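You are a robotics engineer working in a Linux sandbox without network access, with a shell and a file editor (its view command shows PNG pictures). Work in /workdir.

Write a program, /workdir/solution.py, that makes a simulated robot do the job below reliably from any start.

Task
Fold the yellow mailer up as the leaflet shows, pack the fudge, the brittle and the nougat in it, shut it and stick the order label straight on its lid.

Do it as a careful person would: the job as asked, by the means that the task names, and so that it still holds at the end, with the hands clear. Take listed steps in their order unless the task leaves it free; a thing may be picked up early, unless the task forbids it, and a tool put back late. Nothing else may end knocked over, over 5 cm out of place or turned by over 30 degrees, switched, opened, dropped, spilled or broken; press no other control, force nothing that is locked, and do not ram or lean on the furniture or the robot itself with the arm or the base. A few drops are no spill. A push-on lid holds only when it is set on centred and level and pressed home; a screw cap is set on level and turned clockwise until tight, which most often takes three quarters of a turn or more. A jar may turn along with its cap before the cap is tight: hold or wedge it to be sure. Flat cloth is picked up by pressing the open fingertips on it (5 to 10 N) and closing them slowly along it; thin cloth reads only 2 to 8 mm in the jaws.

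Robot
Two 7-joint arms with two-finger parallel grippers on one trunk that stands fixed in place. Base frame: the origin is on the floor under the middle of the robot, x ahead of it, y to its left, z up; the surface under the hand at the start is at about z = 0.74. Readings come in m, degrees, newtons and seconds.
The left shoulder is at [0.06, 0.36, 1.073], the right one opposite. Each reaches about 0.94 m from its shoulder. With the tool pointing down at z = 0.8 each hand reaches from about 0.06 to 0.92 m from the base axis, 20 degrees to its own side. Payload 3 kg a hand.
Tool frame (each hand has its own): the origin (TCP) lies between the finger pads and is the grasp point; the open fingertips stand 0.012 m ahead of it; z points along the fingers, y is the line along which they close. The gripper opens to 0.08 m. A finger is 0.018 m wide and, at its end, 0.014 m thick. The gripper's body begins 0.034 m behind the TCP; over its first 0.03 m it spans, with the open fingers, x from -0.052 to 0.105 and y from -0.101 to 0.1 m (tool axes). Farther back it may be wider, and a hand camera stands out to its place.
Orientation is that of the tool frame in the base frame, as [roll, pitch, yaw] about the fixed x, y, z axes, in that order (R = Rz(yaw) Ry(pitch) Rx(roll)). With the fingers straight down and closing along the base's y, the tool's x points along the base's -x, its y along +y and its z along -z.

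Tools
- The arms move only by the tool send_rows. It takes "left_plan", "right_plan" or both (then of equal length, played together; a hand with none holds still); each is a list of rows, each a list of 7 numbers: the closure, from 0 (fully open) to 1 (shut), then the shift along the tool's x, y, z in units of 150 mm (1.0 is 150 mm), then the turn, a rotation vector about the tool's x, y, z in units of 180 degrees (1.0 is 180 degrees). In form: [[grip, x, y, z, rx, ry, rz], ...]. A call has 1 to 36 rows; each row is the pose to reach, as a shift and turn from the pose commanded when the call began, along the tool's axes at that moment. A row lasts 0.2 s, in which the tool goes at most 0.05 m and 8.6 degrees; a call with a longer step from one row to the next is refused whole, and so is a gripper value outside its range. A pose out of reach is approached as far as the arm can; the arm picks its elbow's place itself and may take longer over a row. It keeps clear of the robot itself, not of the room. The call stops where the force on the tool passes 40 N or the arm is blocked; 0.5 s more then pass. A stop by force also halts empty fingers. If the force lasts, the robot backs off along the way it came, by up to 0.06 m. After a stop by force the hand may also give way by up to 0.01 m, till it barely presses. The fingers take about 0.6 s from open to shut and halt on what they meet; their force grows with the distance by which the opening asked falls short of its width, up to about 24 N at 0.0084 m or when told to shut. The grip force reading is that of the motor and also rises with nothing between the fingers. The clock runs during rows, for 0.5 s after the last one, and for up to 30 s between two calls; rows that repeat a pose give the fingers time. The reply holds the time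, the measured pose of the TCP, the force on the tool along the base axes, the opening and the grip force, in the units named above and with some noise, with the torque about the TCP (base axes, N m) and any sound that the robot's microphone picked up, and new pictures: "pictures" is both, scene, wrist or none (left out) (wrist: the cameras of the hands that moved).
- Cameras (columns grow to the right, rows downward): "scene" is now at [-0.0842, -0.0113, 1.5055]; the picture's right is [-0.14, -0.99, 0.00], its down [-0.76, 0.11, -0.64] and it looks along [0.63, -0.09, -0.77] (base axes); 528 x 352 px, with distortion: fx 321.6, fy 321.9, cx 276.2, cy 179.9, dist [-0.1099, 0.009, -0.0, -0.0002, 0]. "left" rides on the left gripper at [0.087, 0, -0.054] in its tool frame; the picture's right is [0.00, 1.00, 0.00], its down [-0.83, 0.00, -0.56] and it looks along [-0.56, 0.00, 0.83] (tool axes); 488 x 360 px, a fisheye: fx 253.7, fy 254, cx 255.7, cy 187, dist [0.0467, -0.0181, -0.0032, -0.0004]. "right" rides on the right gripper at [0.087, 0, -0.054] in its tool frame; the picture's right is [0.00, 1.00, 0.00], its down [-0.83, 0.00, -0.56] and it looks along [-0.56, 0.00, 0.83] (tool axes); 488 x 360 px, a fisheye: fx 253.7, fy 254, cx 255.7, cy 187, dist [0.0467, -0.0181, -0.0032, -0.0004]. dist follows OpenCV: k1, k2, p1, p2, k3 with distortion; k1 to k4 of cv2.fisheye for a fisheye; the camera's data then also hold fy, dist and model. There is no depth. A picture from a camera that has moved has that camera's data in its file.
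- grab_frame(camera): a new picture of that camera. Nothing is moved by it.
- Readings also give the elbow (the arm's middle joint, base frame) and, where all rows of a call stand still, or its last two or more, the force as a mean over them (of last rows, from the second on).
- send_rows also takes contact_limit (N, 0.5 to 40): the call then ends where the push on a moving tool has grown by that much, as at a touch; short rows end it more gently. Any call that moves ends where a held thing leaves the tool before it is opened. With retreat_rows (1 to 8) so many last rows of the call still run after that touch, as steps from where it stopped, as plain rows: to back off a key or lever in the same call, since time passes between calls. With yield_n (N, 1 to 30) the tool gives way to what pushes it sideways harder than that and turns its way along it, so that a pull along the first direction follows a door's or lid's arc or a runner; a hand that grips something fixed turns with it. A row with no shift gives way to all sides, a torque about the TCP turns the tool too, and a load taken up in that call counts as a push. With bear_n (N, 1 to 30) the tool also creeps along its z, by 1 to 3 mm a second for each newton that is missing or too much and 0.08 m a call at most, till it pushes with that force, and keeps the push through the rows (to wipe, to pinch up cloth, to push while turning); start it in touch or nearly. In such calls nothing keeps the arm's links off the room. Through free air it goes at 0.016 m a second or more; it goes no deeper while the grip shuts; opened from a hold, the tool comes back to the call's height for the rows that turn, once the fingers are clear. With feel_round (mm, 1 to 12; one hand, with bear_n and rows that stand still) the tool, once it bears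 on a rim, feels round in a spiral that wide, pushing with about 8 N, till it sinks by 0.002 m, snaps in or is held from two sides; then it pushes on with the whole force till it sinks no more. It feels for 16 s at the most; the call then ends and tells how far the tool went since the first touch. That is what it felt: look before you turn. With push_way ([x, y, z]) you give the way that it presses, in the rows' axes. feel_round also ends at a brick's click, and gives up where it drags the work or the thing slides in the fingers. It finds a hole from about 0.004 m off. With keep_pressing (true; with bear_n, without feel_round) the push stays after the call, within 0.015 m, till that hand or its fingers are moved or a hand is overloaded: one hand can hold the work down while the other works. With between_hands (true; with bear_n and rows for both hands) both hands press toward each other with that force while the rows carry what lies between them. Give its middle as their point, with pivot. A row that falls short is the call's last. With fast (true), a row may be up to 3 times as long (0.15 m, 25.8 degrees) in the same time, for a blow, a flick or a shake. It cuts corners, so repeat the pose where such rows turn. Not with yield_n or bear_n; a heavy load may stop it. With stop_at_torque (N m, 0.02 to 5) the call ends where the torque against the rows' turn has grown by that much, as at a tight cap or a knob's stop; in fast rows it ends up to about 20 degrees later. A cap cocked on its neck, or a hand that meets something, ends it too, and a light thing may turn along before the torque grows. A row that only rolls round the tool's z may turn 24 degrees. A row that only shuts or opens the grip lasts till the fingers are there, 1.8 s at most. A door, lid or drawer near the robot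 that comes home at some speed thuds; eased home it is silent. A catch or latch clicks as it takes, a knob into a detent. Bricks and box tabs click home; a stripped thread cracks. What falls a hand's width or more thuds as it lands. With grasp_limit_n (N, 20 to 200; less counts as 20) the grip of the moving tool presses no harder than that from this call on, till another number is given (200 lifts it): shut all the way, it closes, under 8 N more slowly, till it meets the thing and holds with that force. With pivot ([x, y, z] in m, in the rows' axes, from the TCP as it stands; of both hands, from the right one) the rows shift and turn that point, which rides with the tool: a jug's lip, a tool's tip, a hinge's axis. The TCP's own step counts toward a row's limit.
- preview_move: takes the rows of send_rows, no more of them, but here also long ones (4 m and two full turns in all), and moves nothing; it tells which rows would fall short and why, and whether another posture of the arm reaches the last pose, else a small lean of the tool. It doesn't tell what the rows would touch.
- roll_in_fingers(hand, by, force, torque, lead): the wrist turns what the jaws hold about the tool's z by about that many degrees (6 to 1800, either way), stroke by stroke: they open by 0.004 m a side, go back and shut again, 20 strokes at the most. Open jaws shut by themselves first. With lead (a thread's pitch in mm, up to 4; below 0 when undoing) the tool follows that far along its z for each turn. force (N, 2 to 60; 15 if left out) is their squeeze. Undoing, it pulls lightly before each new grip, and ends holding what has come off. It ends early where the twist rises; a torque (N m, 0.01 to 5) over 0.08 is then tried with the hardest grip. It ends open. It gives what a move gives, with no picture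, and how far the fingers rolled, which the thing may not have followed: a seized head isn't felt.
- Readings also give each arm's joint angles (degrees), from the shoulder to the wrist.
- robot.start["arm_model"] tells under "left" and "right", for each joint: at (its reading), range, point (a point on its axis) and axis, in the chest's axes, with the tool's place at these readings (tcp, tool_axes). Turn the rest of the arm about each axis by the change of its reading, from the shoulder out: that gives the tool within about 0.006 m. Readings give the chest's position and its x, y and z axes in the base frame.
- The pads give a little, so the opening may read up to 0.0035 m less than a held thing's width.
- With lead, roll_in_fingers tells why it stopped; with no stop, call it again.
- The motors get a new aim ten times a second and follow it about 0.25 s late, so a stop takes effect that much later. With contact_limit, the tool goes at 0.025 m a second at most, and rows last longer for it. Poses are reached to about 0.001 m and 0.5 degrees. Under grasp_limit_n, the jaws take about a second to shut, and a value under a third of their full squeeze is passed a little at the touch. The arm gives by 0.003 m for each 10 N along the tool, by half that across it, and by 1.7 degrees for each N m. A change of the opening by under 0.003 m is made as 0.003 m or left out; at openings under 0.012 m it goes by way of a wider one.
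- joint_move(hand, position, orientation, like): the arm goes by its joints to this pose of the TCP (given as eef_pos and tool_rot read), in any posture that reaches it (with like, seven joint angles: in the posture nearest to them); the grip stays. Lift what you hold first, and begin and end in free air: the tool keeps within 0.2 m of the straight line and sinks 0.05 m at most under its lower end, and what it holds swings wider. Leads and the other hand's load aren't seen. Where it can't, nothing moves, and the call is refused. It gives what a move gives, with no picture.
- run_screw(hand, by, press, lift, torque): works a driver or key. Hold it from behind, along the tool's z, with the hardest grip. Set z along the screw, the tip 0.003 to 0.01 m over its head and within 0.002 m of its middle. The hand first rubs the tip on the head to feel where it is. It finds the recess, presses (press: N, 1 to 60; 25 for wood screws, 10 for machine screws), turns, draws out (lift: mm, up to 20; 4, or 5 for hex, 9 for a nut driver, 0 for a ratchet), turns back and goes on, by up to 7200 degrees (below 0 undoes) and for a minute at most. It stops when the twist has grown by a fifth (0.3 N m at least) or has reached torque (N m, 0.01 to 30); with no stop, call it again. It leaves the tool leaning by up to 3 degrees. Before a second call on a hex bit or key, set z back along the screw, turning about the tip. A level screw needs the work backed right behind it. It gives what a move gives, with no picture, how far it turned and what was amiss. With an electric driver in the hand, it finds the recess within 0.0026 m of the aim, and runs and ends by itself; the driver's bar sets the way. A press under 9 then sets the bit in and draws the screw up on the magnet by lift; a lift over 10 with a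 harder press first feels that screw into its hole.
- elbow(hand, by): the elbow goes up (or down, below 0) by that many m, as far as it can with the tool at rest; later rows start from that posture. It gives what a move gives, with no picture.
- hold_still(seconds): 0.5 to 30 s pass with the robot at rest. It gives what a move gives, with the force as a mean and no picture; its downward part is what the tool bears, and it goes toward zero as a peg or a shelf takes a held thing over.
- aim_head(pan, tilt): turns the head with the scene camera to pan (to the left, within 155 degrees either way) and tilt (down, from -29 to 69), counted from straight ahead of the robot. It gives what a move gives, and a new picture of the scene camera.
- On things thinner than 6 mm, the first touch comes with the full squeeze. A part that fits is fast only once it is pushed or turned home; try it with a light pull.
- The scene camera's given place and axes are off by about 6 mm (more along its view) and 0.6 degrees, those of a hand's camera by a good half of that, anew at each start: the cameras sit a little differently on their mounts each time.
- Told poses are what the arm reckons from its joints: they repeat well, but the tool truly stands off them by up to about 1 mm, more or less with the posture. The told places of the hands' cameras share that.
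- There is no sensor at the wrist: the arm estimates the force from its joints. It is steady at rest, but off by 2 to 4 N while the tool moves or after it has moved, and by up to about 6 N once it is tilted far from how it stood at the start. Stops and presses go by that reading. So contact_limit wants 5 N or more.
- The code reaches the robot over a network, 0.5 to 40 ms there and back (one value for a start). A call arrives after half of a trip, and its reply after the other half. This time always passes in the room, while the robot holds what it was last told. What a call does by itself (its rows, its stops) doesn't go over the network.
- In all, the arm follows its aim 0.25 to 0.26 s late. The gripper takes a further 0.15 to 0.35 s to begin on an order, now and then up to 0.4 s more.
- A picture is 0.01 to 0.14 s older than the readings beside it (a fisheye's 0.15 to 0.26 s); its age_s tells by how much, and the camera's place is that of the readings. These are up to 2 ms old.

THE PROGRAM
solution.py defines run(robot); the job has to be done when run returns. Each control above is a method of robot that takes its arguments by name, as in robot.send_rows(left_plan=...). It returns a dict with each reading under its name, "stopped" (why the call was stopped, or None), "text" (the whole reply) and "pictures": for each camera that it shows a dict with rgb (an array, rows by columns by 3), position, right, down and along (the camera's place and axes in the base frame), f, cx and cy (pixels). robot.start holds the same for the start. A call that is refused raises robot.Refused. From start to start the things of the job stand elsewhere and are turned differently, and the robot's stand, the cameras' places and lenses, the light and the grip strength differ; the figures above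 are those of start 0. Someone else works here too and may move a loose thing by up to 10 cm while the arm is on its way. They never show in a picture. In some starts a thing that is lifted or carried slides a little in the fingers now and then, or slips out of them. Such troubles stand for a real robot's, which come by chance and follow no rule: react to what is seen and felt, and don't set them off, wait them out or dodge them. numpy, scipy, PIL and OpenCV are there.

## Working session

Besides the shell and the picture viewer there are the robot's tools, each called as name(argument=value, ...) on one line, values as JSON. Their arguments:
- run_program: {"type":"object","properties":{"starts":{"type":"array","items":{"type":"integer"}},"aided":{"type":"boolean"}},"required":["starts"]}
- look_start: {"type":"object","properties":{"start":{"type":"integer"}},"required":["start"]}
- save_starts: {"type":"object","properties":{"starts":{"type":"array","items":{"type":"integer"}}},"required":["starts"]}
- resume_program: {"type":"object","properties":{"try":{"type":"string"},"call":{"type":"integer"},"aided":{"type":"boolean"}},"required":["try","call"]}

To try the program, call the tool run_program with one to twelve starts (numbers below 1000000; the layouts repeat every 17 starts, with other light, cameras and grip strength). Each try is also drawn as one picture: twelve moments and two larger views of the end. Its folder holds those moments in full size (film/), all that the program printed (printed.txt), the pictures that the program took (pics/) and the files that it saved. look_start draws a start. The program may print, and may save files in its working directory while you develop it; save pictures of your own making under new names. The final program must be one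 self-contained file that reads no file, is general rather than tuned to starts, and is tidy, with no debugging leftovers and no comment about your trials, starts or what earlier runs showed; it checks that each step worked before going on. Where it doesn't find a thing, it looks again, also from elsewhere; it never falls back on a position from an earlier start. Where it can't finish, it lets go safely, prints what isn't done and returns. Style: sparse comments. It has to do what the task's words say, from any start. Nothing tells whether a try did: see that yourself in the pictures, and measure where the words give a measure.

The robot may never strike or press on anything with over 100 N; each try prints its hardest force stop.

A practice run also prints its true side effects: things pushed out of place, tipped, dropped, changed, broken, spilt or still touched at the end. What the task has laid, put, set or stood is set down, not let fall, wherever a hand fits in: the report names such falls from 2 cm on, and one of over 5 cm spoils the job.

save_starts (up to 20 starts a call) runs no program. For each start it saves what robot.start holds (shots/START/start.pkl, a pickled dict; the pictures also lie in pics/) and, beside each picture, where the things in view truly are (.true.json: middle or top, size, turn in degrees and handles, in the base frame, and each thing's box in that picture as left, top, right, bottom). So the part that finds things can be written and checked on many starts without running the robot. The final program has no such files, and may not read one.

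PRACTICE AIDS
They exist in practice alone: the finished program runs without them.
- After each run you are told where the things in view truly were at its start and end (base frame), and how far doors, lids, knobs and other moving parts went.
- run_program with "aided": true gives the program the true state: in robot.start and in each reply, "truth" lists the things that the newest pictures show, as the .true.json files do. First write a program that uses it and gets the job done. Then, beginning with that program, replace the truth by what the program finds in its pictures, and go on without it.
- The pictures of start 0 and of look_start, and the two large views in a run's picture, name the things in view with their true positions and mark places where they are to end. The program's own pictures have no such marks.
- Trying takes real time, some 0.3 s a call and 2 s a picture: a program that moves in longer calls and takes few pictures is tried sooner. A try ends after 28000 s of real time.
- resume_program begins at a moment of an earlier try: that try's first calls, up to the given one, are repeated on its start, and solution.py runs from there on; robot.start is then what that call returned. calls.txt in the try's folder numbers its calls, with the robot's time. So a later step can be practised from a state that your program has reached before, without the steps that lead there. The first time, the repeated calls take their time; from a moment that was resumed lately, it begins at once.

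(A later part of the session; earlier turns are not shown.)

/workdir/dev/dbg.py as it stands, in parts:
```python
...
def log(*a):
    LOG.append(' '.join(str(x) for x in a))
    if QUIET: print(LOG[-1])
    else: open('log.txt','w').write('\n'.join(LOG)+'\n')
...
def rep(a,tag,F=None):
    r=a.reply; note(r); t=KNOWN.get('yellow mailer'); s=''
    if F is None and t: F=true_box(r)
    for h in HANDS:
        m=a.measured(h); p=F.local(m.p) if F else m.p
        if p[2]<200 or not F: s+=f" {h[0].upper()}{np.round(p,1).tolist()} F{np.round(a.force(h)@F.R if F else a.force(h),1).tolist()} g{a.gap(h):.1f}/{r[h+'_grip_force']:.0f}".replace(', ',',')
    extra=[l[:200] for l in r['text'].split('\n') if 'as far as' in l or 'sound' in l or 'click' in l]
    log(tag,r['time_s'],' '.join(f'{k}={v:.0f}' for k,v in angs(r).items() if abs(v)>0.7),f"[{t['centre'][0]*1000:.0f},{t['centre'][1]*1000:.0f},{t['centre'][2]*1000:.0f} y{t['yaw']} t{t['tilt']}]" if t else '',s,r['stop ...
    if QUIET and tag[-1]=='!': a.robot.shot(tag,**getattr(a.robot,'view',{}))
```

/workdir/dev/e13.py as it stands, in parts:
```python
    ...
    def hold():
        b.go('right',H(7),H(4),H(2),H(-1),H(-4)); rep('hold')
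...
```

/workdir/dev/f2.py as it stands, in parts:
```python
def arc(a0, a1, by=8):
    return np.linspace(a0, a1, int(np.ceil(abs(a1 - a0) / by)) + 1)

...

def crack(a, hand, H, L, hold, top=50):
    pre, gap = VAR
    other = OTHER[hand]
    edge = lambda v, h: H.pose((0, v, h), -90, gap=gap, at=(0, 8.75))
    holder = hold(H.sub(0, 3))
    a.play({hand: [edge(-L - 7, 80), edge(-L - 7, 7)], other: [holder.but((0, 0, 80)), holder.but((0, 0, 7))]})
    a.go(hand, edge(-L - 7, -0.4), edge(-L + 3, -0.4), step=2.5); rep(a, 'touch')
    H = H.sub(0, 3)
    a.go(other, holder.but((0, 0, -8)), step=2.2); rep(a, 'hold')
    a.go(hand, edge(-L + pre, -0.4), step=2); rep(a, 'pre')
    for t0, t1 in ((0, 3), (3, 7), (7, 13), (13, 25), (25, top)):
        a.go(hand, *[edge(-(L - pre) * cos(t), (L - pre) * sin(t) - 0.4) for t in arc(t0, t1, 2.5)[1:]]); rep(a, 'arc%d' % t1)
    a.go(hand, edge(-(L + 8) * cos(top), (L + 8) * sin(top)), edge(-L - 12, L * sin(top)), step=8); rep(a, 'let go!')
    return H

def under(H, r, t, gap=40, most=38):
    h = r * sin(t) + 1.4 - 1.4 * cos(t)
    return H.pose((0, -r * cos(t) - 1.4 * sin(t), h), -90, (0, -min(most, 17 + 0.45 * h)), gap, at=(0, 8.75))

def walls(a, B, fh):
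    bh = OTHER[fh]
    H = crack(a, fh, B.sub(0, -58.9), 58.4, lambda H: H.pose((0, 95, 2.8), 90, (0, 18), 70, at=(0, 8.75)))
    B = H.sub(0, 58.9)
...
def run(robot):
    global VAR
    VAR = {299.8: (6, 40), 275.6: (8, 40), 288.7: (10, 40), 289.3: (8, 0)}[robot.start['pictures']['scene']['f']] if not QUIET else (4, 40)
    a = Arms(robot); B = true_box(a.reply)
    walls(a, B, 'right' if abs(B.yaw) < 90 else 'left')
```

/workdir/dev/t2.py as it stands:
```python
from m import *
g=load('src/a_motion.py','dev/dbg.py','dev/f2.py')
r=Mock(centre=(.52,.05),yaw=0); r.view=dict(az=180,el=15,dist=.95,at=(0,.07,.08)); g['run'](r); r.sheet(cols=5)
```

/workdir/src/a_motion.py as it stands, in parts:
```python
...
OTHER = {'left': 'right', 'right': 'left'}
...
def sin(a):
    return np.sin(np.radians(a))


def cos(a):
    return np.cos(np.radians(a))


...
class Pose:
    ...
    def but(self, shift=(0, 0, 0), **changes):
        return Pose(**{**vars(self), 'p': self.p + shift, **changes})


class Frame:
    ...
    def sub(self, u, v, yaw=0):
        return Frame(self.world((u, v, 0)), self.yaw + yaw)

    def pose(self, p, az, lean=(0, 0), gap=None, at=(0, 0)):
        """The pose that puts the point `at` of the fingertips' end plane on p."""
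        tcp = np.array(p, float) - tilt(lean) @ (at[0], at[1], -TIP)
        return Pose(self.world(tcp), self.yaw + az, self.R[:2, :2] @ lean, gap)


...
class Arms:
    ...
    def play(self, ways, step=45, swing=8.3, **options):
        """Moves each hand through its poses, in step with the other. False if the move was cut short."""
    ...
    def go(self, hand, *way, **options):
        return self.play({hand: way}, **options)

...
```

run_program(starts=[9,43], aided=true)

```text
start 9: the program ran to its end; ended at 114 s after 84 calls; force stops 2, the hardest at 40 N; side effects: sw box is still touched; picture: runs/026_start9/film.png
truly, at the start (base frame, m): yellow mailer middle [0.629, -0.001, 0.741], turned -172.0 degrees; fudge middle [0.499, 0.239, 0.748], turned 129.0 degrees; yellow mailer inside top [0.629, -0.005, 0.743], turned -172.0 degrees; brittle middle [0.656, 0.316, 0.748], turned -70.0 degrees; nougat middle [0.496, 0.387, 0.748], turned 102.0 degrees; order label middle [0.46, -0.359, 0.815], turned -112.0 degrees; yellow mailer right back ear middle [0.522, -0.105, 0.741], turned to 0.0 degrees (shut 90.0, open 0.0); yellow mailer right lid wing middle [0.547, -0.192, 0.741], turned to 0.0 degrees (shut 90.0, open 0.0); yellow mailer right outer wall middle [0.502, -0.02, 0.741], turned to -0.0 degrees (shut 90.0, open 0.0); yellow mailer back wall middle [0.642, -0.089, 0.741], turned to -0.0 degrees (shut 90.0, open 0.0); yellow mailer right wall top middle [0.469, -0.025, 0.741], turned to 0.0 degrees (shut 90.0, open 0.0); yellow mailer right inner wall middle [0.437, -0.029, 0.741], turned to 0.0 degrees (shut 90.0, open 0.0); yellow mailer lid middle [0.654, -0.175, 0.741], turned to -0.0 degrees (shut 90.0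, open 0.0); yellow mailer right front ear middle [0.496, 0.068, 0.741], turned to -0.0 degrees (shut 90.0, open 0.0); yellow mailer tuck flap middle [0.666, -0.257, 0.741], turned to -0.0 degrees (shut 90.0, open 0.0); yellow mailer front wall middle [0.616, 0.086, 0.741], turned to 0.0 degrees (shut 90.0, open 0.0)
truly, at the end (base frame, m): yellow mailer middle [0.632, -0.007, 0.741], turned -172.0 degrees; fudge middle [0.499, 0.239, 0.748], turned 129.0 degrees; yellow mailer inside top [0.633, -0.011, 0.743], turned -172.0 degrees; brittle middle [0.656, 0.316, 0.748], turned -70.0 degrees; nougat middle [0.496, 0.387, 0.748], turned 102.0 degrees; order label middle [0.46, -0.359, 0.815], turned -112.0 degrees; yellow mailer front wall middle [0.619, 0.081, 0.741], turned to -0.0 degrees (shut 90.0, open 0.0); yellow mailer back wall middle [0.645, -0.094, 0.741], turned to 0.0 degrees (shut 90.0, open 0.0); yellow mailer right front ear middle [0.5, 0.062, 0.742], turned to 0.0 degrees (shut 90.0, open 0.0); yellow mailer right outer wall middle [0.505, -0.025, 0.742], turned to 0.0 degrees (shut 90.0, open 0.0); yellow mailer right back ear middle [0.525, -0.11, 0.742], turned to 0.0 degrees (shut 90.0, open 0.0); yellow mailer right wall top middle [0.473, -0.03, 0.742], turned to -0.0 degrees (shut 90.0, open 0.0); yellow mailer right inner wall middle [0.441, -0.034, 0.742], turned to -0.0 degrees (shut 90.0, open 0.0); yellow mailer lid middle [0.657, -0.18, 0.741], turned to -0.0 degrees (shut 90.0, open 0.0); yellow mailer right lid wing middle [0.55, -0.197, 0.742], turned to 0.0 degrees (shut 90.0, open 0.0); yellow mailer left front ear middle [0.739, 0.097, 0.742], turned to 0.3 degrees (shut 90.0, open 0.0)
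truly, parts that move: yellow mailer right back ear turns from 90 (shut) to 0 (open) degrees: 0 at the start, 0 to 0 on the way, 0 at the end; yellow mailer right lid wing turns from 90 (shut) to 0 (open) degrees: 0 at the start, 0 to 0 on the way, 0 at the end; yellow mailer right outer wall turns from 90 (shut) to 0 (open) degrees: -0 at the start, -0 to -0 on the way, 0 at the end; yellow mailer back wall turns from 90 (shut) to 0 (open) degrees: -0 at the start, -0 to 0.8 on the way, 0 at the end; yellow mailer right wall top turns from 90 (shut) to 0 (open) degrees: 0 at the start, 0 to 0 on the way, -0 at the end; yellow mailer right inner wall turns from 90 (shut) to 0 (open) degrees: 0 at the start, 0 to 0 on the way, -0 at the end; yellow mailer lid turns from 90 (shut) to 0 (open) degrees: -0 at the start, -0 to -0 on the way, -0 at the end; yellow mailer right front ear turns from 90 (shut) to 0 (open) degrees: -0 at the start, -0 to -0 on the way, 0 at the end

start 43: the program ran to its end; ended at 112 s after 82 calls; force stops 1, the hardest at 40 N; side effects: sw box is still touched; picture: runs/026_start43/film.png
truly, at the start (base frame, m): yellow mailer middle [0.629, -0.001, 0.741], turned -172.0 degrees; fudge middle [0.499, 0.239, 0.748], turned 129.0 degrees; yellow mailer inside top [0.629, -0.005, 0.743], turned -172.0 degrees; brittle middle [0.656, 0.316, 0.748], turned -70.0 degrees; nougat middle [0.496, 0.387, 0.748], turned 102.0 degrees; order label middle [0.46, -0.359, 0.815], turned -112.0 degrees; yellow mailer lid middle [0.654, -0.175, 0.741], turned to -0.0 degrees (shut 90.0, open 0.0); yellow mailer right lid wing middle [0.547, -0.192, 0.741], turned to 0.0 degrees (shut 90.0, open 0.0); yellow mailer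 back wall middle [0.642, -0.089, 0.741], turned to -0.0 degrees (shut 90.0, open 0.0); yellow mailer right back ear middle [0.522, -0.105, 0.741], turned to 0.0 degrees (shut 90.0, open 0.0); yellow mailer tuck flap middle [0.666, -0.257, 0.741], turned to -0.0 degrees (shut 90.0, open 0.0); yellow mailer front wall middle [0.616, 0.086, 0.741], turned to 0.0 degrees (shut 90.0, open 0.0); yellow mailer left lid wing middle [0.762, -0.16, 0.741], turned to 0.0 degrees (shut 90.0, open 0.0); yellow mailer right outer wall middle [0.502, -0.02, 0.741], turned to -0.0 degrees (shut 90.0, open 0.0); label feeder middle [0.5, -0.376, 0.777], turned -112.0 degrees; yellow mailer left back ear middle [0.761, -0.069, 0.741], turned to 0.0 degrees (shut 90.0, open 0.0)
truly, at the end (base frame, m): yellow mailer middle [0.632, -0.007, 0.741], turned -172.0 degrees; fudge middle [0.499, 0.239, 0.748], turned 129.0 degrees; yellow mailer inside top [0.633, -0.011, 0.743], turned -172.0 degrees; brittle middle [0.656, 0.316, 0.748], turned -70.0 degrees; nougat middle [0.496, 0.387, 0.748], turned 102.0 degrees; order label middle [0.46, -0.359, 0.815], turned -112.0 degrees; yellow mailer front wall middle [0.62, 0.081, 0.742], turned to -0.0 degrees (shut 90.0, open 0.0); yellow mailer back wall middle [0.645, -0.094, 0.741], turned to 0.0 degrees (shut 90.0, open 0.0); yellow mailer right front ear middle [0.5, 0.063, 0.742], turned to 0.0 degrees (shut 90.0, open 0.0); yellow mailer right outer wall middle [0.506, -0.025, 0.742], turned to 0.0 degrees (shut 90.0, open 0.0); yellow mailer right back ear middle [0.525, -0.11, 0.742], turned to 0.0 degrees (shut 90.0, open 0.0); yellow mailer right wall top middle [0.473, -0.029, 0.742], turned to -0.0 degrees (shut 90.0, open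 0.0); yellow mailer right inner wall middle [0.441, -0.034, 0.742], turned to -0.0 degrees (shut 90.0, open 0.0); yellow mailer lid middle [0.657, -0.18, 0.741], turned to -0.0 degrees (shut 90.0, open 0.0); yellow mailer right lid wing middle [0.549, -0.197, 0.742], turned to 0.0 degrees (shut 90.0, open 0.0); yellow mailer left front ear middle [0.74, 0.097, 0.742], turned to 0.0 degrees (shut 90.0, open 0.0)
truly, parts that move: yellow mailer lid turns from 90 (shut) to 0 (open) degrees: -0 at the start, -0 to -0 on the way, -0 at the end; yellow mailer right lid wing turns from 90 (shut) to 0 (open) degrees: 0 at the start, 0 to 0 on the way, 0 at the end; yellow mailer back wall turns from 90 (shut) to 0 (open) degrees: -0 at the start, -0 to 0.6 on the way, 0 at the end; yellow mailer right back ear turns from 90 (shut) to 0 (open) degrees: 0 at the start, 0 to 0 on the way, 0 at the end; yellow mailer tuck flap turns from 90 (shut) to 0 (open) degrees: -0 at the start, -0 to -0 on the way, -0 at the end; yellow mailer front wall turns from 90 (shut) to 0 (open) degrees: 0 at the start, 0 to 10.3 on the way, -0 at the end; yellow mailer left lid wing turns from 90 (shut) to 0 (open) degrees: 0 at the start, 0 to 0 on the way, 0 at the end; yellow mailer right outer wall turns from 90 (shut) to 0 (open) degrees: -0 at the start, -0 to -0 on the way, 0 at the end
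```

```bash
cd /workdir; grep -v "flat\|down" runs/026_start9/log.txt | cut -c1-110; echo; grep -v "flat\|down" runs/026_start43/log.txt | cut -c1-110 | head -26
```

```text
hold 6.1  [629,-1,741 y-172.0 t0]  L[45.4,-129.9,92.4] F[-1.6,-0.9,0.8] g0.0/21 R[45.0,32.0,17.0] F[5.1,2.3,16
gap 0 pre 4 az -90 follow 0
   pre t10.1 fw=-0.0 tip v-117.7 h-0.3 edge h-0.0 F[-8.   0.8] H[ 4.1 15.8] 
   8 t10.8 fw=5.3 tip v-117.2 h5.7 edge h5.4 F[-7.6 -0.1] H[ 4.2 15.8] 
   wait t12.3 fw=5.3 tip v-117.1 h5.7 edge h5.4 F[-7.8  0.3] H[ 4.3 16. ] 
   16 t13.0 fw=0.7 tip v-112.0 h14.2 edge h0.7 F[0.1 0.9] H[ 3.9 15.8] 
   wait t14.5 fw=0.7 tip v-112.1 h14.3 edge h0.7 F[-0.  1.] H[ 4.3 15.8] 
gap 40 pre 4 az -90 follow 0
   pre t23.4 fw=0.0 tip v-117.4 h-0.3 edge h0.0 F[-10.3   2.7] H[ 4.2 15.7] 
   8 t24.1 fw=4.8 tip v-116.7 h5.3 edge h4.9 F[-9.2  0.1] H[ 4.9 16. ] 
   wait t25.6 fw=4.8 tip v-116.7 h5.4 edge h4.9 F[-9.4  0.3] H[ 4.8 16.1] 
   16 t26.3 fw=0.6 tip v-110.6 h14.2 edge h0.6 F[0.7 1.1] H[ 4.4 16.3] 
   wait t27.8 fw=0.6 tip v-111.3 h14.6 edge h0.6 F[0.4 0.4] H[ 4.6 16.2] 
gap 0 pre 4 az -90 follow 1
   pre t37.3 fw=0.0 tip v-116.9 h-0.3 edge h0.0 F[-10.3   3.6] H[ 4.5 15.8] 
   8 t38.8 fw=1.2 tip v-114.6 h6.0 edge h1.2 F[-1.  -0.2] H[ 5.4 15.1] 
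   wait t40.3 fw=1.2 tip v-114.6 h6.1 edge h1.2 F[-1.  -0.2] H[ 5.3 15.2] 
   16 t41.3 fw=1.2 tip v-112.1 h13.7 edge h1.2 F[ 0.1 -0.1] H[ 5.3 15.3] 
   wait t42.8 fw=1.2 tip v-112.9 h13.8 edge h1.2 F[-0.5 -0.2] H[ 5.2 15.3] 
gap 0 pre 4 az 0 follow 0
   pre t54.5 fw=-0.0 tip v-130.6 h-0.3 edge h-0.0 F[-8.2  2.9] H[ 5.1 15.1] 
   8 t55.2 fw=5.4 tip v-130.1 h5.3 edge h5.5 F[-5.8 -1.6] H[ 5.5 15.2] 
   wait t56.7 fw=5.7 tip v-130.1 h5.5 edge h5.8 F[-6.2 -1.5] H[ 5.5 15.4] 
   16 t57.4 fw=10.1 tip v-129.4 h12.4 edge h10.2 F[-7.2 -2.3] H[ 5.6 16.1] 
   wait t58.9 fw=10.1 tip v-129.3 h12.5 edge h10.2 F[-7.4 -2.3] H[ 5.6 16.1] 
gap 0 pre 6 az -90 follow 0
   pre t72.8 fw=0.0 tip v-117.6 h-0.1 edge h0.0 F[-13.9   4.9] H[ 3.3 18.2] 
   8 t73.5 fw=4.7 tip v-117.8 h5.0 edge h4.8 F[-10.8  -1.4] H[ 2.7 17.4] 
   wait t75.0 fw=4.7 tip v-117.8 h5.0 edge h4.8 F[-10.8  -1.4] H[ 2.8 17.4] 
   16 t75.9 fw=0.7 tip v-116.7 h6.7 edge h0.7 F[0.2 1.8] H[-0.2  0.6] STOP
   wait t77.4 fw=0.7 tip v-117.5 h6.7 edge h0.7 F[0.4 2.1] H[-0.7 -0.1] 
gap 0 pre 2.5 az -90 follow 1
   pre t89.5 fw=-0.0 tip v-117.9 h-0.5 edge h-0.0 F[-7.8  4.6] H[ 0.4 15.6] 
   8 t90.4 fw=0.5 tip v-115.1 h6.3 edge h0.5 F[-0.1  0.9] H[ 2.4 15.7] 
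   wait t91.9 fw=0.5 tip v-116.0 h6.4 edge h0.5 F[0.1 0.9] H[ 2.3 14.6] 
   16 t92.8 fw=0.5 tip v-114.2 h14.2 edge h0.5 F[ 0.3 -0.4] H[ 1.6 14.5] 
   wait t94.3 fw=0.5 tip v-114.1 h14.2 edge h0.5 F[ 0.3 -0.5] H[ 1.6 14.4] 
gap 40 pre 4 az -90 follow 1
   pre t104.5 fw=-0.0 tip v-118.0 h-0.3 edge h-0.0 F[-10.5   4.5] H[ 2.1 14.1] 
   8 t105.3 fw=1.0 tip v-113.7 h6.9 edge h1.0 F[ 0.  -0.4] H[ 2.9 16.8] 
   wait t106.8 fw=1.0 tip v-114.7 h7.1 edge h1.0 F[-0.1 -0.4] H[ 1.7 16.4] 
   16 t107.5 fw=1.0 tip v-112.2 h15.1 edge h1.0 F[-0.8  0.4] H[ 3.  17.9] 
   wait t109.0 fw=1.0 tip v-112.7 h14.6 edge h1.0 F[-1.3  0.6] H[ 2.7 16.5] 

hold 6.4  [629,-1,741 y-172.0 t0]  L[45.2,-130.3,92.0] F[0.3,0.5,-0.1] g0.0/21 R[44.8,31.4,17.2] F[3.9,3.8,19.
gap 0 pre 4 az -90 follow 0
   pre t10.3 fw=-0.0 tip v-117.0 h-0.4 edge h-0.0 F[-8.5  2.7] H[ 3.3 19.6] 
   8 t11.1 fw=5.0 tip v-117.4 h5.8 edge h5.1 F[-9.  -1.9] H[ 4.1 19.6] 
   wait t12.6 fw=5.0 tip v-117.4 h5.8 edge h5.1 F[-8.8 -1.7] H[ 4.2 19.8] 
   16 t13.3 fw=0.6 tip v-112.3 h14.3 edge h0.6 F[-0.6 -1.4] H[ 4.1 19.2] 
   wait t14.9 fw=0.6 tip v-112.4 h14.6 edge h0.6 F[-0.1 -1. ] H[ 4.2 19.6] 
gap 40 pre 4 az -90 follow 0
   pre t24.5 fw=-0.0 tip v-117.6 h-0.3 edge h-0.0 F[-9.   2.1] H[ 4.1 19.5] 
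   8 t25.4 fw=0.9 tip v-113.5 h7.0 edge h0.9 F[ 0.9 -0.7] H[ 4.7 18.9] 
   wait t26.9 fw=0.9 tip v-113.8 h7.1 edge h0.9 F[ 0.8 -0.4] H[ 5.1 19. ] 
   16 t27.6 fw=0.9 tip v-112.1 h14.9 edge h0.9 F[ 0.3 -0.5] H[ 4.9 19.5] 
   wait t29.2 fw=0.9 tip v-112.1 h14.9 edge h0.9 F[ 0.1 -0.4] H[ 5.  18.7] 
gap 0 pre 4 az -90 follow 1
   pre t38.3 fw=0.0 tip v-117.8 h-0.5 edge h0.0 F[-8.5  3.4] H[ 4.9 18.6] 
   8 t39.2 fw=1.2 tip v-113.4 h7.0 edge h1.2 F[-0.3 -0.6] H[ 4.3 16.7] 
   wait t40.7 fw=1.2 tip v-113.3 h7.2 edge h1.2 F[-0.3 -0.7] H[ 3.9 16.9] 
   16 t42.2 fw=1.2 tip v-111.4 h14.7 edge h1.2 F[-0.5  0. ] H[ 4.2 17. ] 
   wait t43.7 fw=1.2 tip v-111.5 h14.8 edge h1.2 F[-0.3  0.1] H[ 4.1 16.9] 
gap 0 pre 4 az 0 follow 0
   pre t55.6 fw=-0.0 tip v-130.9 h-0.2 edge h-0.0 F[-9.7  2.5] H[ 3.8 16. ] 
   8 t56.3 fw=5.7 tip v-130.4 h5.6 edge h5.8 F[-7.5 -1.8] H[ 4.5 16.5] 
   wait t57.9 fw=5.7 tip v-130.3 h5.6 edge h5.8 F[-7.6 -1.5] H[ 4.1 16.7] 
   16 t58.6 fw=10.3 tip v-129.5 h12.0 edge h10.4 F[-9.1 -1.3] H[ 4.7 17. ] 
   wait t60.1 fw=10.3 tip v-129.5 h12.0 edge h10.4 F[-9.1 -1.3] H[ 4.8 17.3] 
gap 0 pre 6 az -90 follow 0
```

```bash
cd /workdir; python - <<'E'
s=open('dev/f2.py').read()
i=s.index('def crack'); j=s.index('def under')
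s=s[:i]+'''def crack(a, hand, H, L, hold, top=50):
    pre, gap, first = VAR
    other = OTHER[hand]
    edge = lambda v, h: H.pose((0, v, h), -90, gap=gap, at=(0, 8.75))
    holder = hold(H.sub(0, 2))
    a.play({hand: [edge(-L - 7, 80), edge(-L - 7, 7)], other: [holder.but((0, 0, 80)), holder.but((0, 0, 7))]})
    a.go(hand, edge(-L - 7, -0.4), edge(-L + 2, -0.4), step=2.5); rep(a, 'touch')
    H = H.sub(0, 2)
    a.go(other, holder.but((0, 0, -7)), step=2.2); rep(a, 'hold')
    on = lambda t: edge(-(L - pre) * cos(t), (L - pre) * sin(t) - 0.5)
    for t in first:
        a.go(hand, on(0), step=2); rep(a, 'pre')
        a.go(hand, *map(on, arc(0, t, 2.5)[1:])); rep(a, 'first')
        a.go(hand, edge(-L - 5, L * sin(t)), edge(-L - 5, 5), step=6)
        a.go(hand, edge(-L - 5, -1), edge(-L - 1, -1), step=2.5); rep(a, 'again')
    a.go(hand, on(0), step=2); rep(a, 'pre')
    for t0, t1 in ((0, 13), (13, 25), (25, top)):
        a.go(hand, *map(on, arc(t0, t1, 2.5)[1:])); rep(a, 'arc%d' % t1)
    a.go(hand, edge(-(L + 8) * cos(top), (L + 8) * sin(top)), edge(-L - 12, L * sin(top)), step=8); rep(a, 'let go!')
    return H

'''+s[j:]
s=s.replace("{299.8: (6, 40), 275.6: (8, 40), 288.7: (10, 40), 289.3: (8, 0)}","{299.8: (4, 40, [12]), 275.6: (4, 40, [12, 18]), 288.7: (3, 40, [12]), 289.3: (4, 0, [12])}").replace("else (4, 40)","else (4, 40, [12])")
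open('dev/f2.py','w').write(s)
s=open('dev/dbg.py').read()
s=s.replace("f'{k}={v:.0f}'","f'{k}={v:.{int(abs(v)<5)}f}'").replace("abs(v)>0.7","abs(v)>0.4").replace("r['stopped'] or ''","(r['stopped'] or '')[:60]")
open('dev/dbg.py','w').write(s)
E
cat src/a_motion.py dev/dbg.py dev/f2.py > solution.py
```

```text
(no output)
```

run_program(starts=[9,26,60], aided=true)

```text
start 9: the program ran to its end; ended at 76 s after 41 calls; force stops 1, the hardest at 40 N; side effects: none; picture: runs/027_start9/film.png
truly, at the start (base frame, m): yellow mailer middle [0.629, -0.001, 0.741], turned -172.0 degrees; fudge middle [0.499, 0.239, 0.748], turned 129.0 degrees; yellow mailer inside top [0.629, -0.005, 0.743], turned -172.0 degrees; brittle middle [0.656, 0.316, 0.748], turned -70.0 degrees; nougat middle [0.496, 0.387, 0.748], turned 102.0 degrees; order label middle [0.46, -0.359, 0.815], turned -112.0 degrees; yellow mailer right back ear middle [0.522, -0.105, 0.741], turned to 0.0 degrees (shut 90.0, open 0.0); yellow mailer right lid wing middle [0.547, -0.192, 0.741], turned to 0.0 degrees (shut 90.0, open 0.0); yellow mailer right outer wall middle [0.502, -0.02, 0.741], turned to -0.0 degrees (shut 90.0, open 0.0); yellow mailer back wall middle [0.642, -0.089, 0.741], turned to -0.0 degrees (shut 90.0, open 0.0); yellow mailer right wall top middle [0.469, -0.025, 0.741], turned to 0.0 degrees (shut 90.0, open 0.0); yellow mailer right inner wall middle [0.437, -0.029, 0.741], turned to 0.0 degrees (shut 90.0, open 0.0); yellow mailer lid middle [0.654, -0.175, 0.741], turned to -0.0 degrees (shut 90.0, open 0.0); yellow mailer right front ear middle [0.496, 0.068, 0.741], turned to -0.0 degrees (shut 90.0, open 0.0); yellow mailer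 tuck flap middle [0.666, -0.257, 0.741], turned to -0.0 degrees (shut 90.0, open 0.0); yellow mailer front wall middle [0.616, 0.086, 0.741], turned to 0.0 degrees (shut 90.0, open 0.0)
truly, at the end (base frame, m): yellow mailer middle [0.631, 0.003, 0.741], turned -173.0 degrees; fudge middle [0.499, 0.239, 0.748], turned 129.0 degrees; yellow mailer inside top [0.631, -0.001, 0.743], turned -173.0 degrees; brittle middle [0.656, 0.316, 0.748], turned -70.0 degrees; nougat middle [0.496, 0.387, 0.748], turned 102.0 degrees; order label middle [0.459, -0.359, 0.815], turned -112.0 degrees; yellow mailer lid middle [0.654, -0.171, 0.742], turned to -0.0 degrees (shut 90.0, open 0.0); yellow mailer back wall middle [0.642, -0.085, 0.742], turned to 0.0 degrees (shut 90.0, open 0.0); yellow mailer tuck flap middle [0.665, -0.254, 0.742], turned to 0.1 degrees (shut 90.0, open 0.0); yellow mailer right lid wing middle [0.546, -0.187, 0.742], turned to 0.0 degrees (shut 90.0, open 0.0); yellow mailer left lid wing middle [0.762, -0.158, 0.742], turned to 0.0 degrees (shut 90.0, open 0.0); yellow mailer front wall middle [0.619, 0.09, 0.742], turned to 0.7 degrees (shut 90.0, open 0.0); yellow mailer right back ear middle [0.522, -0.1, 0.742], turned to 0.0 degrees (shut 90.0, open 0.0); yellow mailer left back ear middle [0.762, -0.068, 0.742], turned to 0.0 degrees (shut 90.0, open 0.0); yellow mailer right front ear middle [0.499, 0.073, 0.742], turned to -0.0 degrees (shut 90.0, open 0.0); yellow mailer left front ear middle [0.74, 0.105, 0.742], turned to -0.0 degrees (shut 90.0, open 0.0)
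truly, parts that move: yellow mailer right back ear turns from 90 (shut) to 0 (open) degrees: 0 at the start, 0 to 0 on the way, 0 at the end; yellow mailer right lid wing turns from 90 (shut) to 0 (open) degrees: 0 at the start, 0 to 0 on the way, 0 at the end; yellow mailer right outer wall turns from 90 (shut) to 0 (open) degrees: -0 at the start, -0 to -0 on the way, 0 at the end; yellow mailer back wall turns from 90 (shut) to 0 (open) degrees: -0 at the start, -0 to 1.4 on the way, 0 at the end; yellow mailer right wall top turns from 90 (shut) to 0 (open) degrees: 0 at the start, 0 to 0 on the way, 0 at the end; yellow mailer right inner wall turns from 90 (shut) to 0 (open) degrees: 0 at the start, 0 to 0 on the way, 0 at the end; yellow mailer lid turns from 90 (shut) to 0 (open) degrees: -0 at the start, -0 to 1.8 on the way, -0 at the end; yellow mailer right front ear turns from 90 (shut) to 0 (open) degrees: -0 at the start, -0 to -0 on the way, -0 at the end

start 26: the program ran to its end; ended at 88 s after 49 calls; force stops 1, the hardest at 40 N; side effects: none; picture: runs/027_start26/film.png
truly, at the start (base frame, m): yellow mailer middle [0.629, -0.001, 0.741], turned -172.0 degrees; fudge middle [0.499, 0.239, 0.748], turned 129.0 degrees; yellow mailer inside top [0.629, -0.005, 0.743], turned -172.0 degrees; brittle middle [0.656, 0.316, 0.748], turned -70.0 degrees; nougat middle [0.496, 0.387, 0.748], turned 102.0 degrees; order label middle [0.46, -0.359, 0.815], turned -112.0 degrees; yellow mailer right lid wing middle [0.547, -0.192, 0.741], turned to 0.0 degrees (shut 90.0, open 0.0); yellow mailer right back ear middle [0.522, -0.105, 0.741], turned to 0.0 degrees (shut 90.0, open 0.0); yellow mailer lid middle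 [0.654, -0.175, 0.741], turned to -0.0 degrees (shut 90.0, open 0.0); yellow mailer back wall middle [0.642, -0.089, 0.741], turned to -0.0 degrees (shut 90.0, open 0.0); yellow mailer right outer wall middle [0.502, -0.02, 0.741], turned to -0.0 degrees (shut 90.0, open 0.0); yellow mailer tuck flap middle [0.666, -0.257, 0.741], turned to -0.0 degrees (shut 90.0, open 0.0); yellow mailer right wall top middle [0.469, -0.025, 0.741], turned to 0.0 degrees (shut 90.0, open 0.0); yellow mailer right inner wall middle [0.437, -0.029, 0.741], turned to 0.0 degrees (shut 90.0, open 0.0); label feeder middle [0.5, -0.376, 0.777], turned -112.0 degrees; yellow mailer left lid wing middle [0.762, -0.16, 0.741], turned to 0.0 degrees (shut 90.0, open 0.0)
truly, at the end (base frame, m): yellow mailer middle [0.63, 0.001, 0.742], turned -172.0 degrees; fudge middle [0.499, 0.239, 0.748], turned 129.0 degrees; yellow mailer inside top [0.631, -0.003, 0.743], turned -172.0 degrees; brittle middle [0.656, 0.316, 0.748], turned -70.0 degrees; nougat middle [0.496, 0.387, 0.748], turned 102.0 degrees; order label middle [0.46, -0.36, 0.815], turned -112.0 degrees; yellow mailer lid middle [0.654, -0.173, 0.742], turned to 0.0 degrees (shut 90.0, open 0.0); yellow mailer back wall middle [0.642, -0.087, 0.742], turned to -0.0 degrees (shut 90.0, open 0.0); yellow mailer right lid wing middle [0.546, -0.188, 0.742], turned to 0.0 degrees (shut 90.0, open 0.0); yellow mailer tuck flap middle [0.665, -0.255, 0.742], turned to 0.2 degrees (shut 90.0, open 0.0); yellow mailer left lid wing middle [0.761, -0.159, 0.742], turned to 0.0 degrees (shut 90.0, open 0.0); yellow mailer front wall middle [0.619, 0.089, 0.742], turned to 0.6 degrees (shut 90.0, open 0.0); yellow mailer right back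 ear middle [0.522, -0.101, 0.742], turned to 0.0 degrees (shut 90.0, open 0.0); yellow mailer left back ear middle [0.762, -0.069, 0.742], turned to 0.0 degrees (shut 90.0, open 0.0); yellow mailer right front ear middle [0.499, 0.072, 0.742], turned to 0.0 degrees (shut 90.0, open 0.0); yellow mailer left front ear middle [0.739, 0.104, 0.742], turned to 0.0 degrees (shut 90.0, open 0.0)
truly, parts that move: yellow mailer right lid wing turns from 90 (shut) to 0 (open) degrees: 0 at the start, 0 to 0 on the way, 0 at the end; yellow mailer right back ear turns from 90 (shut) to 0 (open) degrees: 0 at the start, 0 to 0 on the way, 0 at the end; yellow mailer lid turns from 90 (shut) to 0 (open) degrees: -0 at the start, -0 to 2.4 on the way, 0 at the end; yellow mailer back wall turns from 90 (shut) to 0 (open) degrees: -0 at the start, -0 to 1.9 on the way, -0 at the end; yellow mailer right outer wall turns from 90 (shut) to 0 (open) degrees: -0 at the start, -0 to -0 on the way, 0 at the end; yellow mailer tuck flap turns from 90 (shut) to 0 (open) degrees: -0 at the start, -0 to 0.2 on the way, 0.2 at the end; yellow mailer right wall top turns from 90 (shut) to 0 (open) degrees: 0 at the start, 0 to 0 on the way, -0 at the end; yellow mailer right inner wall turns from 90 (shut) to 0 (open) degrees: 0 at the start, 0 to 0 on the way, 0 at the end

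start 60: the program ran to its end; ended at 78 s after 41 calls; force stops 0; side effects: none; picture: runs/027_start60/film.png
truly, at the start (base frame, m): yellow mailer middle [0.629, -0.001, 0.741], turned -172.0 degrees; fudge middle [0.499, 0.239, 0.748], turned 129.0 degrees; yellow mailer inside top [0.629, -0.005, 0.743], turned -172.0 degrees; brittle middle [0.656, 0.316, 0.748], turned -70.0 degrees; nougat middle [0.496, 0.387, 0.748], turned 102.0 degrees; order label middle [0.46, -0.359, 0.815], turned -112.0 degrees; yellow mailer right back ear middle [0.522, -0.105, 0.741], turned to 0.0 degrees (shut 90.0, open 0.0); yellow mailer right lid wing middle [0.547, -0.192, 0.741], turned to 0.0 degrees (shut 90.0, open 0.0); yellow mailer right outer wall middle [0.502, -0.02, 0.741], turned to -0.0 degrees (shut 90.0, open 0.0); yellow mailer right wall top middle [0.469, -0.025, 0.741], turned to 0.0 degrees (shut 90.0, open 0.0); yellow mailer back wall middle [0.642, -0.089, 0.741], turned to -0.0 degrees (shut 90.0, open 0.0); yellow mailer right inner wall middle [0.437, -0.029, 0.741], turned to 0.0 degrees (shut 90.0, open 0.0); yellow mailer lid middle [0.654, -0.175, 0.741], turned to -0.0 degrees (shut 90.0, open 0.0); yellow mailer right front ear middle [0.496, 0.068, 0.741], turned to -0.0 degrees (shut 90.0, open 0.0); yellow mailer tuck flap middle [0.666, -0.257, 0.741], turned to -0.0 degrees (shut 90.0, open 0.0); yellow mailer front wall middle [0.616, 0.086, 0.741], turned to 0.0 degrees (shut 90.0, open 0.0)
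truly, at the end (base frame, m): yellow mailer middle [0.63, 0.001, 0.741], turned -172.0 degrees; fudge middle [0.499, 0.239, 0.748], turned 129.0 degrees; yellow mailer inside top [0.63, -0.003, 0.743], turned -172.0 degrees; brittle middle [0.656, 0.316, 0.748], turned -70.0 degrees; nougat middle [0.496, 0.387, 0.748], turned 102.0 degrees; order label middle [0.459, -0.36, 0.815], turned -112.0 degrees; yellow mailer lid middle [0.654, -0.173, 0.742], turned to 0.0 degrees (shut 90.0, open 0.0); yellow mailer back wall middle [0.642, -0.087, 0.742], turned to 0.0 degrees (shut 90.0, open 0.0); yellow mailer right lid wing middle [0.547, -0.189, 0.742], turned to 0.0 degrees (shut 90.0, open 0.0); yellow mailer tuck flap middle [0.666, -0.255, 0.741], turned to -0.0 degrees (shut 90.0, open 0.0); yellow mailer left lid wing middle [0.762, -0.159, 0.742], turned to 0.0 degrees (shut 90.0, open 0.0); yellow mailer front wall middle [0.621, 0.067, 0.77], turned to 74.7 degrees (shut 90.0, open 0.0); yellow mailer right back ear middle [0.522, -0.102, 0.742], turned to 0.0 degrees (shut 90.0, open 0.0); yellow mailer left back ear middle [0.762, -0.069, 0.742], turned to 0.0 degrees (shut 90.0, open 0.0); yellow mailer right front ear middle [0.501, 0.05, 0.769], turned to -0.2 degrees (shut 90.0, open 0.0); yellow mailer left front ear middle [0.741, 0.083, 0.769], turned to -0.2 degrees (shut 90.0, open 0.0)
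truly, parts that move: yellow mailer right back ear turns from 90 (shut) to 0 (open) degrees: 0 at the start, 0 to 0 on the way, 0 at the end; yellow mailer right lid wing turns from 90 (shut) to 0 (open) degrees: 0 at the start, 0 to 0 on the way, 0 at the end; yellow mailer right outer wall turns from 90 (shut) to 0 (open) degrees: -0 at the start, -0 to 0.9 on the way, 0 at the end; yellow mailer right wall top turns from 90 (shut) to 0 (open) degrees: 0 at the start, 0 to 0 on the way, -0 at the end; yellow mailer back wall turns from 90 (shut) to 0 (open) degrees: -0 at the start, -0 to 2.3 on the way, 0 at the end; yellow mailer right inner wall turns from 90 (shut) to 0 (open) degrees: 0 at the start, 0 to 0 on the way, 0 at the end; yellow mailer lid turns from 90 (shut) to 0 (open) degrees: -0 at the start, -0 to 1.6 on the way, 0 at the end; yellow mailer right front ear turns from 90 (shut) to 0 (open) degrees: -0 at the start, -0.2 to -0 on the way, -0.2 at the end
```

```bash
cd /workdir; cat > lg <<'E'
#!/bin/bash
# lg START [width]: log of the latest run on that start
d=$(ls -d /workdir/runs/*_start$1 | tail -1); echo $d; cut -c1-${2:-200} $d/log.txt
E
chmod +x lg; for s in 9 26 60; do ./lg $s | sed -E 's/ g[0-9.]+\/[0-9]+//g; s/\[[0-9]+,-?[0-9]+,[0-9]+ y[-0-9.]+ t0\]//' | grep -v "^touch\|^hold"; done
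```

```text
/workdir/runs/027_start9
pre 8.8    L[-0.3,-126.3,11.8] F[-1.2,-7.3,0.4] R[-0.9,31.6,17.2] F[3.7,2.9,13.4]  
first 10.3 fw=0.7   L[2.1,-121.9,23.1] F[-0.5,-0.6,1.1] R[-0.0,31.5,17.2] F[3.4,2.6,13.2]  
again 13.1 fw=0.7   L[2.2,-128.5,11.7] F[-1.4,-2.2,3.1] R[-0.0,31.5,17.2] F[3.5,2.4,13.2]  
pre 14.2 fw=0.7   L[1.8,-126.2,11.8] F[1.5,-7.8,3.0] R[-0.0,31.5,17.2] F[3.3,2.7,13.2]  
arc13 15.9 fw=0.7   L[2.2,-122.4,23.9] F[-1.6,0.0,0.4] R[-0.4,31.1,17.2] F[3.8,3.1,13.2]  
arc25 17.4 fw=0.7   L[1.4,-119.3,34.6] F[-1.5,-0.8,-0.5] R[-0.4,31.1,17.2] F[3.5,2.7,12.9]  
arc50 19.9 fw=0.7   L[2.3,-104.7,53.5] F[-1.0,-0.9,0.2] R[-0.5,31.0,17.2] F[3.6,2.8,13.2]  
let go! 21.6 fw=0.7   L[1.2,-140.6,57.4] F[-2.3,-0.1,1.5] R[-0.5,31.0,17.2] F[3.6,2.9,13.2]  
f90! 26.2 fw=0.7   L[1.2,-77.2,50.1] F[-3.4,0.3,0.8] R[-0.5,31.0,17.2] F[3.3,2.5,13.2]  
f140! 32.0 fw=0.7   L[1.6,-41.9,37.1] F[-3.4,-0.2,0.1] R[-0.5,30.9,17.2] F[3.2,2.5,13.2]  
off! 33.5 fw=0.7   L[2.1,-83.3,80.3] F[-4.4,-1.2,-0.4] R[-0.5,30.9,17.2] F[3.5,2.9,13.5]  
pre 41.8 fw=0.7   L[1.9,-18.3,15.0] F[-1.9,-1.0,11.2] R[3.1,294.7,12.5] F[-2.4,6.2,-0.2]  
first 43.3 fw=0.7 bw=1.3 l=1.6   L[1.9,-18.4,14.8] F[0.5,-4.3,14.6] R[3.0,294.2,22.1] F[0.5,8.5,0.0]  
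again 45.9 fw=0.7   L[1.8,-18.4,14.8] F[0.2,-3.8,14.1] R[2.6,296.9,12.3] F[-0.2,3.3,3.5]  
pre 47.0 fw=0.7   L[1.8,-18.4,14.8] F[0.3,-4.0,14.3] R[2.6,294.4,12.2] F[-1.0,7.8,2.8]  
arc13 48.7 fw=0.7 bw=1.4 l=1.8   L[1.7,-18.9,14.8] F[0.4,-3.7,14.0] R[3.3,293.2,22.3] F[-0.3,8.3,0.8]  
arc25 50.3 fw=0.7   L[1.6,-16.6,14.5] F[-2.1,-1.1,0.9] R[3.3,294.6,30.8] F[0.4,-0.1,1.0] stopped in row 5 (left hand): the force on the tool passed i 
arc50 52.8 fw=0.7   L[1.5,-16.5,14.5] F[-2.4,-1.2,0.5] R[2.3,277.1,48.9] F[0.1,2.0,-0.2]  
let go! 54.5 fw=0.7   L[1.4,-16.5,14.5] F[-2.7,-1.1,0.2] R[2.6,310.1,52.5] F[0.5,0.3,0.3]  
b45! 59.4 fw=0.7   L[1.7,-16.2,14.5] F[-1.8,-0.6,0.5] R[-1.8,215.6,142.2] F[0.1,-0.4,-1.0]  
b88! 62.3 fw=0.7   L[1.8,-16.2,14.5] F[-1.0,-0.1,1.2] R[0.8,84.9,189.6] F[0.1,0.4,-0.8]  
free! 64.2 fw=0.7   L[5.7,-215.3,119.3] F[-1.0,0.4,0.4] R[0.7,85.0,189.7] F[0.6,-1.2,-1.0]  
b105! 65.9 fw=0.7   L[5.5,-216.2,119.2] F[-1.6,0.2,0.3] R[0.9,38.8,155.1] F[-0.2,-0.5,-0.2]  
b122! 67.6 fw=0.7   L[5.5,-216.2,119.2] F[-1.5,0.1,0.4] R[2.0,9.8,115.9] F[-0.4,0.5,0.4]  
b140! 68.7 fw=0.7   L[5.7,-216.4,119.3] F[-1.7,-0.5,1.2] R[1.8,-13.5,83.1] F[-0.3,-0.4,0.6]  
held 71.7 fw=0.7   L[5.4,-216.1,119.2] F[-1.6,-0.0,1.0] R[2.0,-13.8,82.7] F[-0.1,0.5,-0.2]  
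off! 75.9 fw=0.7   L[5.4,-216.0,119.2] F[-1.3,-0.0,1.2] R[-0.2,147.9,126.1] F[-0.5,-0.2,-0.2]  
/workdir/runs/027_start26
pre 8.6    L[-0.3,-126.5,12.4] F[0.4,-8.9,5.5] R[-1.6,31.3,17.3] F[4.8,2.9,14.1]  
first 10.1 fw=0.7   L[1.0,-122.4,22.6] F[1.7,0.7,2.8] R[-1.3,30.8,17.6] F[3.0,2.6,12.6]  
again 12.9 fw=0.7   L[1.1,-129.8,12.4] F[1.4,-3.2,3.9] R[-1.3,30.8,17.5] F[3.1,2.9,12.9]  
pre 14.1 fw=0.7   L[1.0,-126.7,12.3] F[1.9,-8.8,4.9] R[-1.4,30.8,17.6] F[2.9,3.0,12.6]  
first 16.1 fw=0.5   L[1.6,-120.8,28.6] F[2.2,1.1,0.6] R[-1.6,30.9,17.6] F[3.2,3.1,12.9]  
again 19.3 fw=0.5   L[0.9,-129.3,12.4] F[1.0,-2.1,5.5] R[-1.6,30.9,17.6] F[1.3,2.6,12.4]  
pre 20.4 fw=0.5   L[0.5,-126.5,12.3] F[0.4,-6.4,5.3] R[-1.6,30.9,17.6] F[1.5,2.5,12.5]  
arc13 22.1 fw=0.6   L[0.8,-122.4,23.9] F[1.9,0.7,1.0] R[-1.6,30.9,17.6] F[1.6,2.5,12.7]  
arc25 23.6 fw=0.6   L[1.5,-118.6,35.5] F[1.0,-0.1,0.5] R[-1.6,30.9,17.6] F[1.8,2.6,12.8]  
arc50 26.1 fw=0.6   L[1.2,-105.0,53.6] F[1.7,-0.9,0.4] R[-1.6,30.9,17.6] F[1.7,2.5,12.3]  
let go! 27.8 fw=0.6   L[0.7,-140.2,57.5] F[1.0,1.9,0.8] R[-1.6,30.9,17.6] F[1.6,2.4,12.5]  
f90! 32.4 fw=0.6   L[1.2,-76.4,49.9] F[1.9,-1.2,3.4] R[-1.6,30.8,17.6] F[1.3,1.7,12.3]  
f140! 38.1 fw=0.6   L[1.3,-41.6,37.6] F[0.1,-1.3,2.1] R[-1.6,30.8,17.6] F[1.4,2.6,12.5]  
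off! 39.6 fw=0.6   L[1.0,-83.5,80.6] F[3.0,0.2,0.7] R[-1.6,30.8,17.6] F[1.3,2.4,12.3]  
pre 47.7 fw=0.6   L[0.1,-18.2,15.4] F[5.3,-1.9,16.2] R[1.7,294.6,12.7] F[-1.5,8.0,2.7]  
first 49.2 fw=0.6 bw=1.2 l=1.5   L[-0.0,-17.6,15.3] F[4.8,-2.4,16.4] R[2.2,295.0,21.6] F[-0.4,9.4,-0.7]  
again 51.8 fw=0.6   L[-0.0,-17.6,15.3] F[4.8,-2.4,16.4] R[1.1,298.2,12.6] F[-0.8,2.2,2.2]  
pre 52.9 fw=0.6   L[-0.0,-17.6,15.3] F[4.6,-2.4,16.0] R[1.5,295.0,12.7] F[0.1,7.9,3.0]  
first 55.0 fw=0.6 bw=1.9 l=2.4   L[-0.1,-17.7,15.3] F[5.0,-2.7,16.3] R[1.6,294.2,27.0] F[-2.1,8.1,-0.4]  
again 57.8 fw=0.6   L[-0.2,-17.6,15.3] F[4.7,-2.6,16.1] R[1.9,297.7,12.5] F[-0.6,1.8,1.4]  
pre 58.9 fw=0.6   L[-0.2,-17.6,15.3] F[4.7,-2.6,16.1] R[2.1,294.9,12.7] F[-1.0,7.5,2.5]  
arc13 60.6 fw=0.6 bw=1.3 l=1.7   L[-0.3,-17.7,15.2] F[5.1,-2.9,16.7] R[2.1,294.5,22.9] F[-2.3,9.0,-0.2]  
arc25 62.1 fw=0.6   L[-0.4,-17.2,15.2] F[3.4,-3.2,15.2] R[1.8,288.6,32.1] F[-0.5,1.0,0.5]  
arc50 64.6 fw=0.6   L[-0.4,-17.2,15.2] F[3.6,-3.4,15.6] R[2.1,275.8,49.3] F[-0.8,1.7,-0.5]  
let go! 66.3 fw=0.6   L[-0.4,-17.1,15.2] F[3.5,-3.5,15.6] R[1.2,308.9,53.2] F[0.5,-0.4,0.2]  
b45! 71.4 fw=0.6   L[-0.5,-17.9,15.5] F[1.7,0.7,1.9] R[2.4,213.0,142.0] F[-0.4,1.0,-1.3]  
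b88! 74.3 fw=0.6   L[-0.5,-17.9,15.4] F[1.7,0.7,2.2] R[2.1,82.5,189.9] F[-0.1,0.9,-1.5]  
free! 76.2 fw=0.6   L[-0.5,-218.3,119.8] F[0.1,2.6,2.0] R[1.9,82.4,190.0] F[0.2,1.3,-1.3]  
b105! 77.9 fw=0.6   L[-0.8,-217.6,119.8] F[0.4,2.0,1.2] R[1.6,35.5,155.1] F[-0.1,1.2,-1.6]  
b122! 79.6 fw=0.6   L[-0.8,-217.6,119.8] F[0.4,2.0,1.2] R[2.3,7.1,116.2] F[1.0,2.0,-0.1]  
b140! 80.7 fw=0.6   L[-0.8,-217.7,119.8] F[0.1,1.9,1.2] R[2.6,-16.6,82.8] F[-0.3,2.1,-0.4]  
held 83.7 fw=0.6   L[-0.8,-217.7,119.8] F[0.1,1.8,1.1] R[2.6,-16.4,83.0] F[-0.3,1.8,-0.3]  
off! 87.9 fw=0.6   L[-0.9,-217.6,119.8] F[-0.2,1.6,1.0] R[1.7,145.9,125.7] F[-0.4,1.0,-1.2]  
/workdir/runs/027_start60
pre 8.7    L[-0.5,-126.8,12.4] F[1.7,-8.5,4.6] R[-1.1,30.9,17.7] F[5.1,1.3,18.8]  
first 10.2 fw=9   L[0.3,-125.5,21.8] F[-0.3,-7.5,-0.7] R[-0.5,31.5,17.7] F[4.4,2.0,18.3]  
again 13.1    L[1.2,-128.2,12.3] F[1.2,-1.7,3.8] R[-0.5,31.5,17.7] F[4.2,1.6,18.3]  
pre 14.2    L[0.3,-126.2,12.5] F[1.8,-7.2,4.3] R[-0.5,31.5,17.7] F[4.1,2.0,18.0]  
arc13 15.9 fw=9   L[0.3,-125.5,22.0] F[0.2,-6.3,-0.3] R[-0.6,31.5,17.7] F[4.2,2.0,18.4]  
arc25 17.5 fw=13 bw=2.3 [630,-5,744 y-172.0 t2]  L[0.0,-124.1,33.1] F[-0.6,-8.9,0.6] R[-1.1,31.2,18.5] F[4.7,3.8,19.8]  
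arc50 20.0 fw=45 low=0.6 row=0.6   L[0.1,-110.0,54.6] F[0.6,-9.5,3.7] R[-0.4,30.8,17.6] F[4.7,4.4,18.3]  
let go! 21.7 fw=18 low=0.6 row=0.6   L[1.9,-141.2,56.8] F[1.1,0.8,1.0] R[-0.4,30.8,17.6] F[4.4,4.1,18.1]  
f90! 26.3 fw=84 low=0.9 row=0.9   L[1.2,-79.4,50.1] F[3.6,-4.3,1.4] R[-0.7,31.1,17.6] F[2.6,3.9,17.7]  
f140! 32.0 fw=134   L[0.7,-43.5,39.4] F[1.0,-2.4,5.7] R[-0.7,31.1,17.6] F[2.4,4.4,17.7]  
off! 33.5 fw=75   L[2.0,-84.1,80.2] F[3.2,0.9,1.4] R[-0.7,30.8,17.6] F[2.2,4.3,18.1]  
pre 41.7 fw=75   L[0.6,-19.4,15.1] F[4.8,-3.6,15.9] R[0.9,293.8,12.9] F[-0.1,7.4,4.1]  
first 43.2 fw=75 bw=0.7 l=1.4   L[0.2,-17.6,15.1] F[3.6,-3.4,15.8] R[2.3,294.7,21.5] F[-0.2,7.9,0.5]  
again 45.8 fw=75   L[0.2,-17.5,15.1] F[3.3,-3.0,15.8] R[1.5,299.0,13.0] F[0.2,2.8,5.1]  
pre 47.0 fw=75   L[0.2,-17.6,15.1] F[3.5,-3.0,15.9] R[1.1,294.7,12.9] F[0.1,4.9,2.7]  
arc13 48.7 fw=75 bw=1.3 l=1.6   L[0.0,-17.7,15.1] F[3.5,-3.1,16.0] R[1.9,294.4,22.1] F[-0.7,6.8,-0.2]  
arc25 50.2 fw=75   L[0.0,-17.8,15.1] F[3.2,-3.5,16.0] R[1.9,287.8,32.4] F[-0.3,0.1,3.3]  
arc50 52.7 fw=75   L[0.0,-17.7,15.1] F[3.0,-2.9,15.8] R[1.8,274.6,48.9] F[1.0,-0.0,1.6]  
let go! 54.5 fw=75   L[-0.1,-17.7,15.1] F[3.6,-3.5,16.7] R[1.9,308.4,53.2] F[-2.2,-2.5,1.7]  
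b45! 59.3 fw=75   L[-0.1,-17.7,15.1] F[3.2,-2.4,15.5] R[2.1,214.2,142.5] F[-1.4,-1.7,1.9]  
b88! 63.0 fw=75   L[-0.1,-17.7,15.1] F[3.0,-2.6,15.8] R[1.5,83.1,190.7] F[-2.0,1.8,2.5]  
free! 65.7 fw=75   L[1.2,-216.0,113.1] F[2.5,0.4,0.9] R[0.9,83.3,190.3] F[-1.8,0.4,1.2]  
b105! 68.2 fw=75   L[1.2,-216.0,113.1] F[2.6,0.2,1.0] R[1.1,36.2,155.4] F[0.1,-0.6,1.3]  
b122! 69.9 fw=75   L[1.2,-215.9,113.2] F[2.6,0.5,0.9] R[1.3,7.7,116.8] F[-0.2,1.2,1.3]  
b140! 71.0 fw=75   L[1.1,-216.1,113.1] F[2.4,0.4,0.7] R[0.7,-15.6,83.5] F[-2.6,1.1,2.6]  
held 74.0 fw=75   L[1.1,-216.2,113.1] F[2.5,0.5,0.8] R[1.7,-15.8,83.9] F[-1.8,0.9,2.6]  
off! 78.3 fw=75   L[1.1,-216.1,113.1] F[1.8,0.0,1.1] R[2.0,146.3,126.3] F[-1.4,0.7,2.5]  
```

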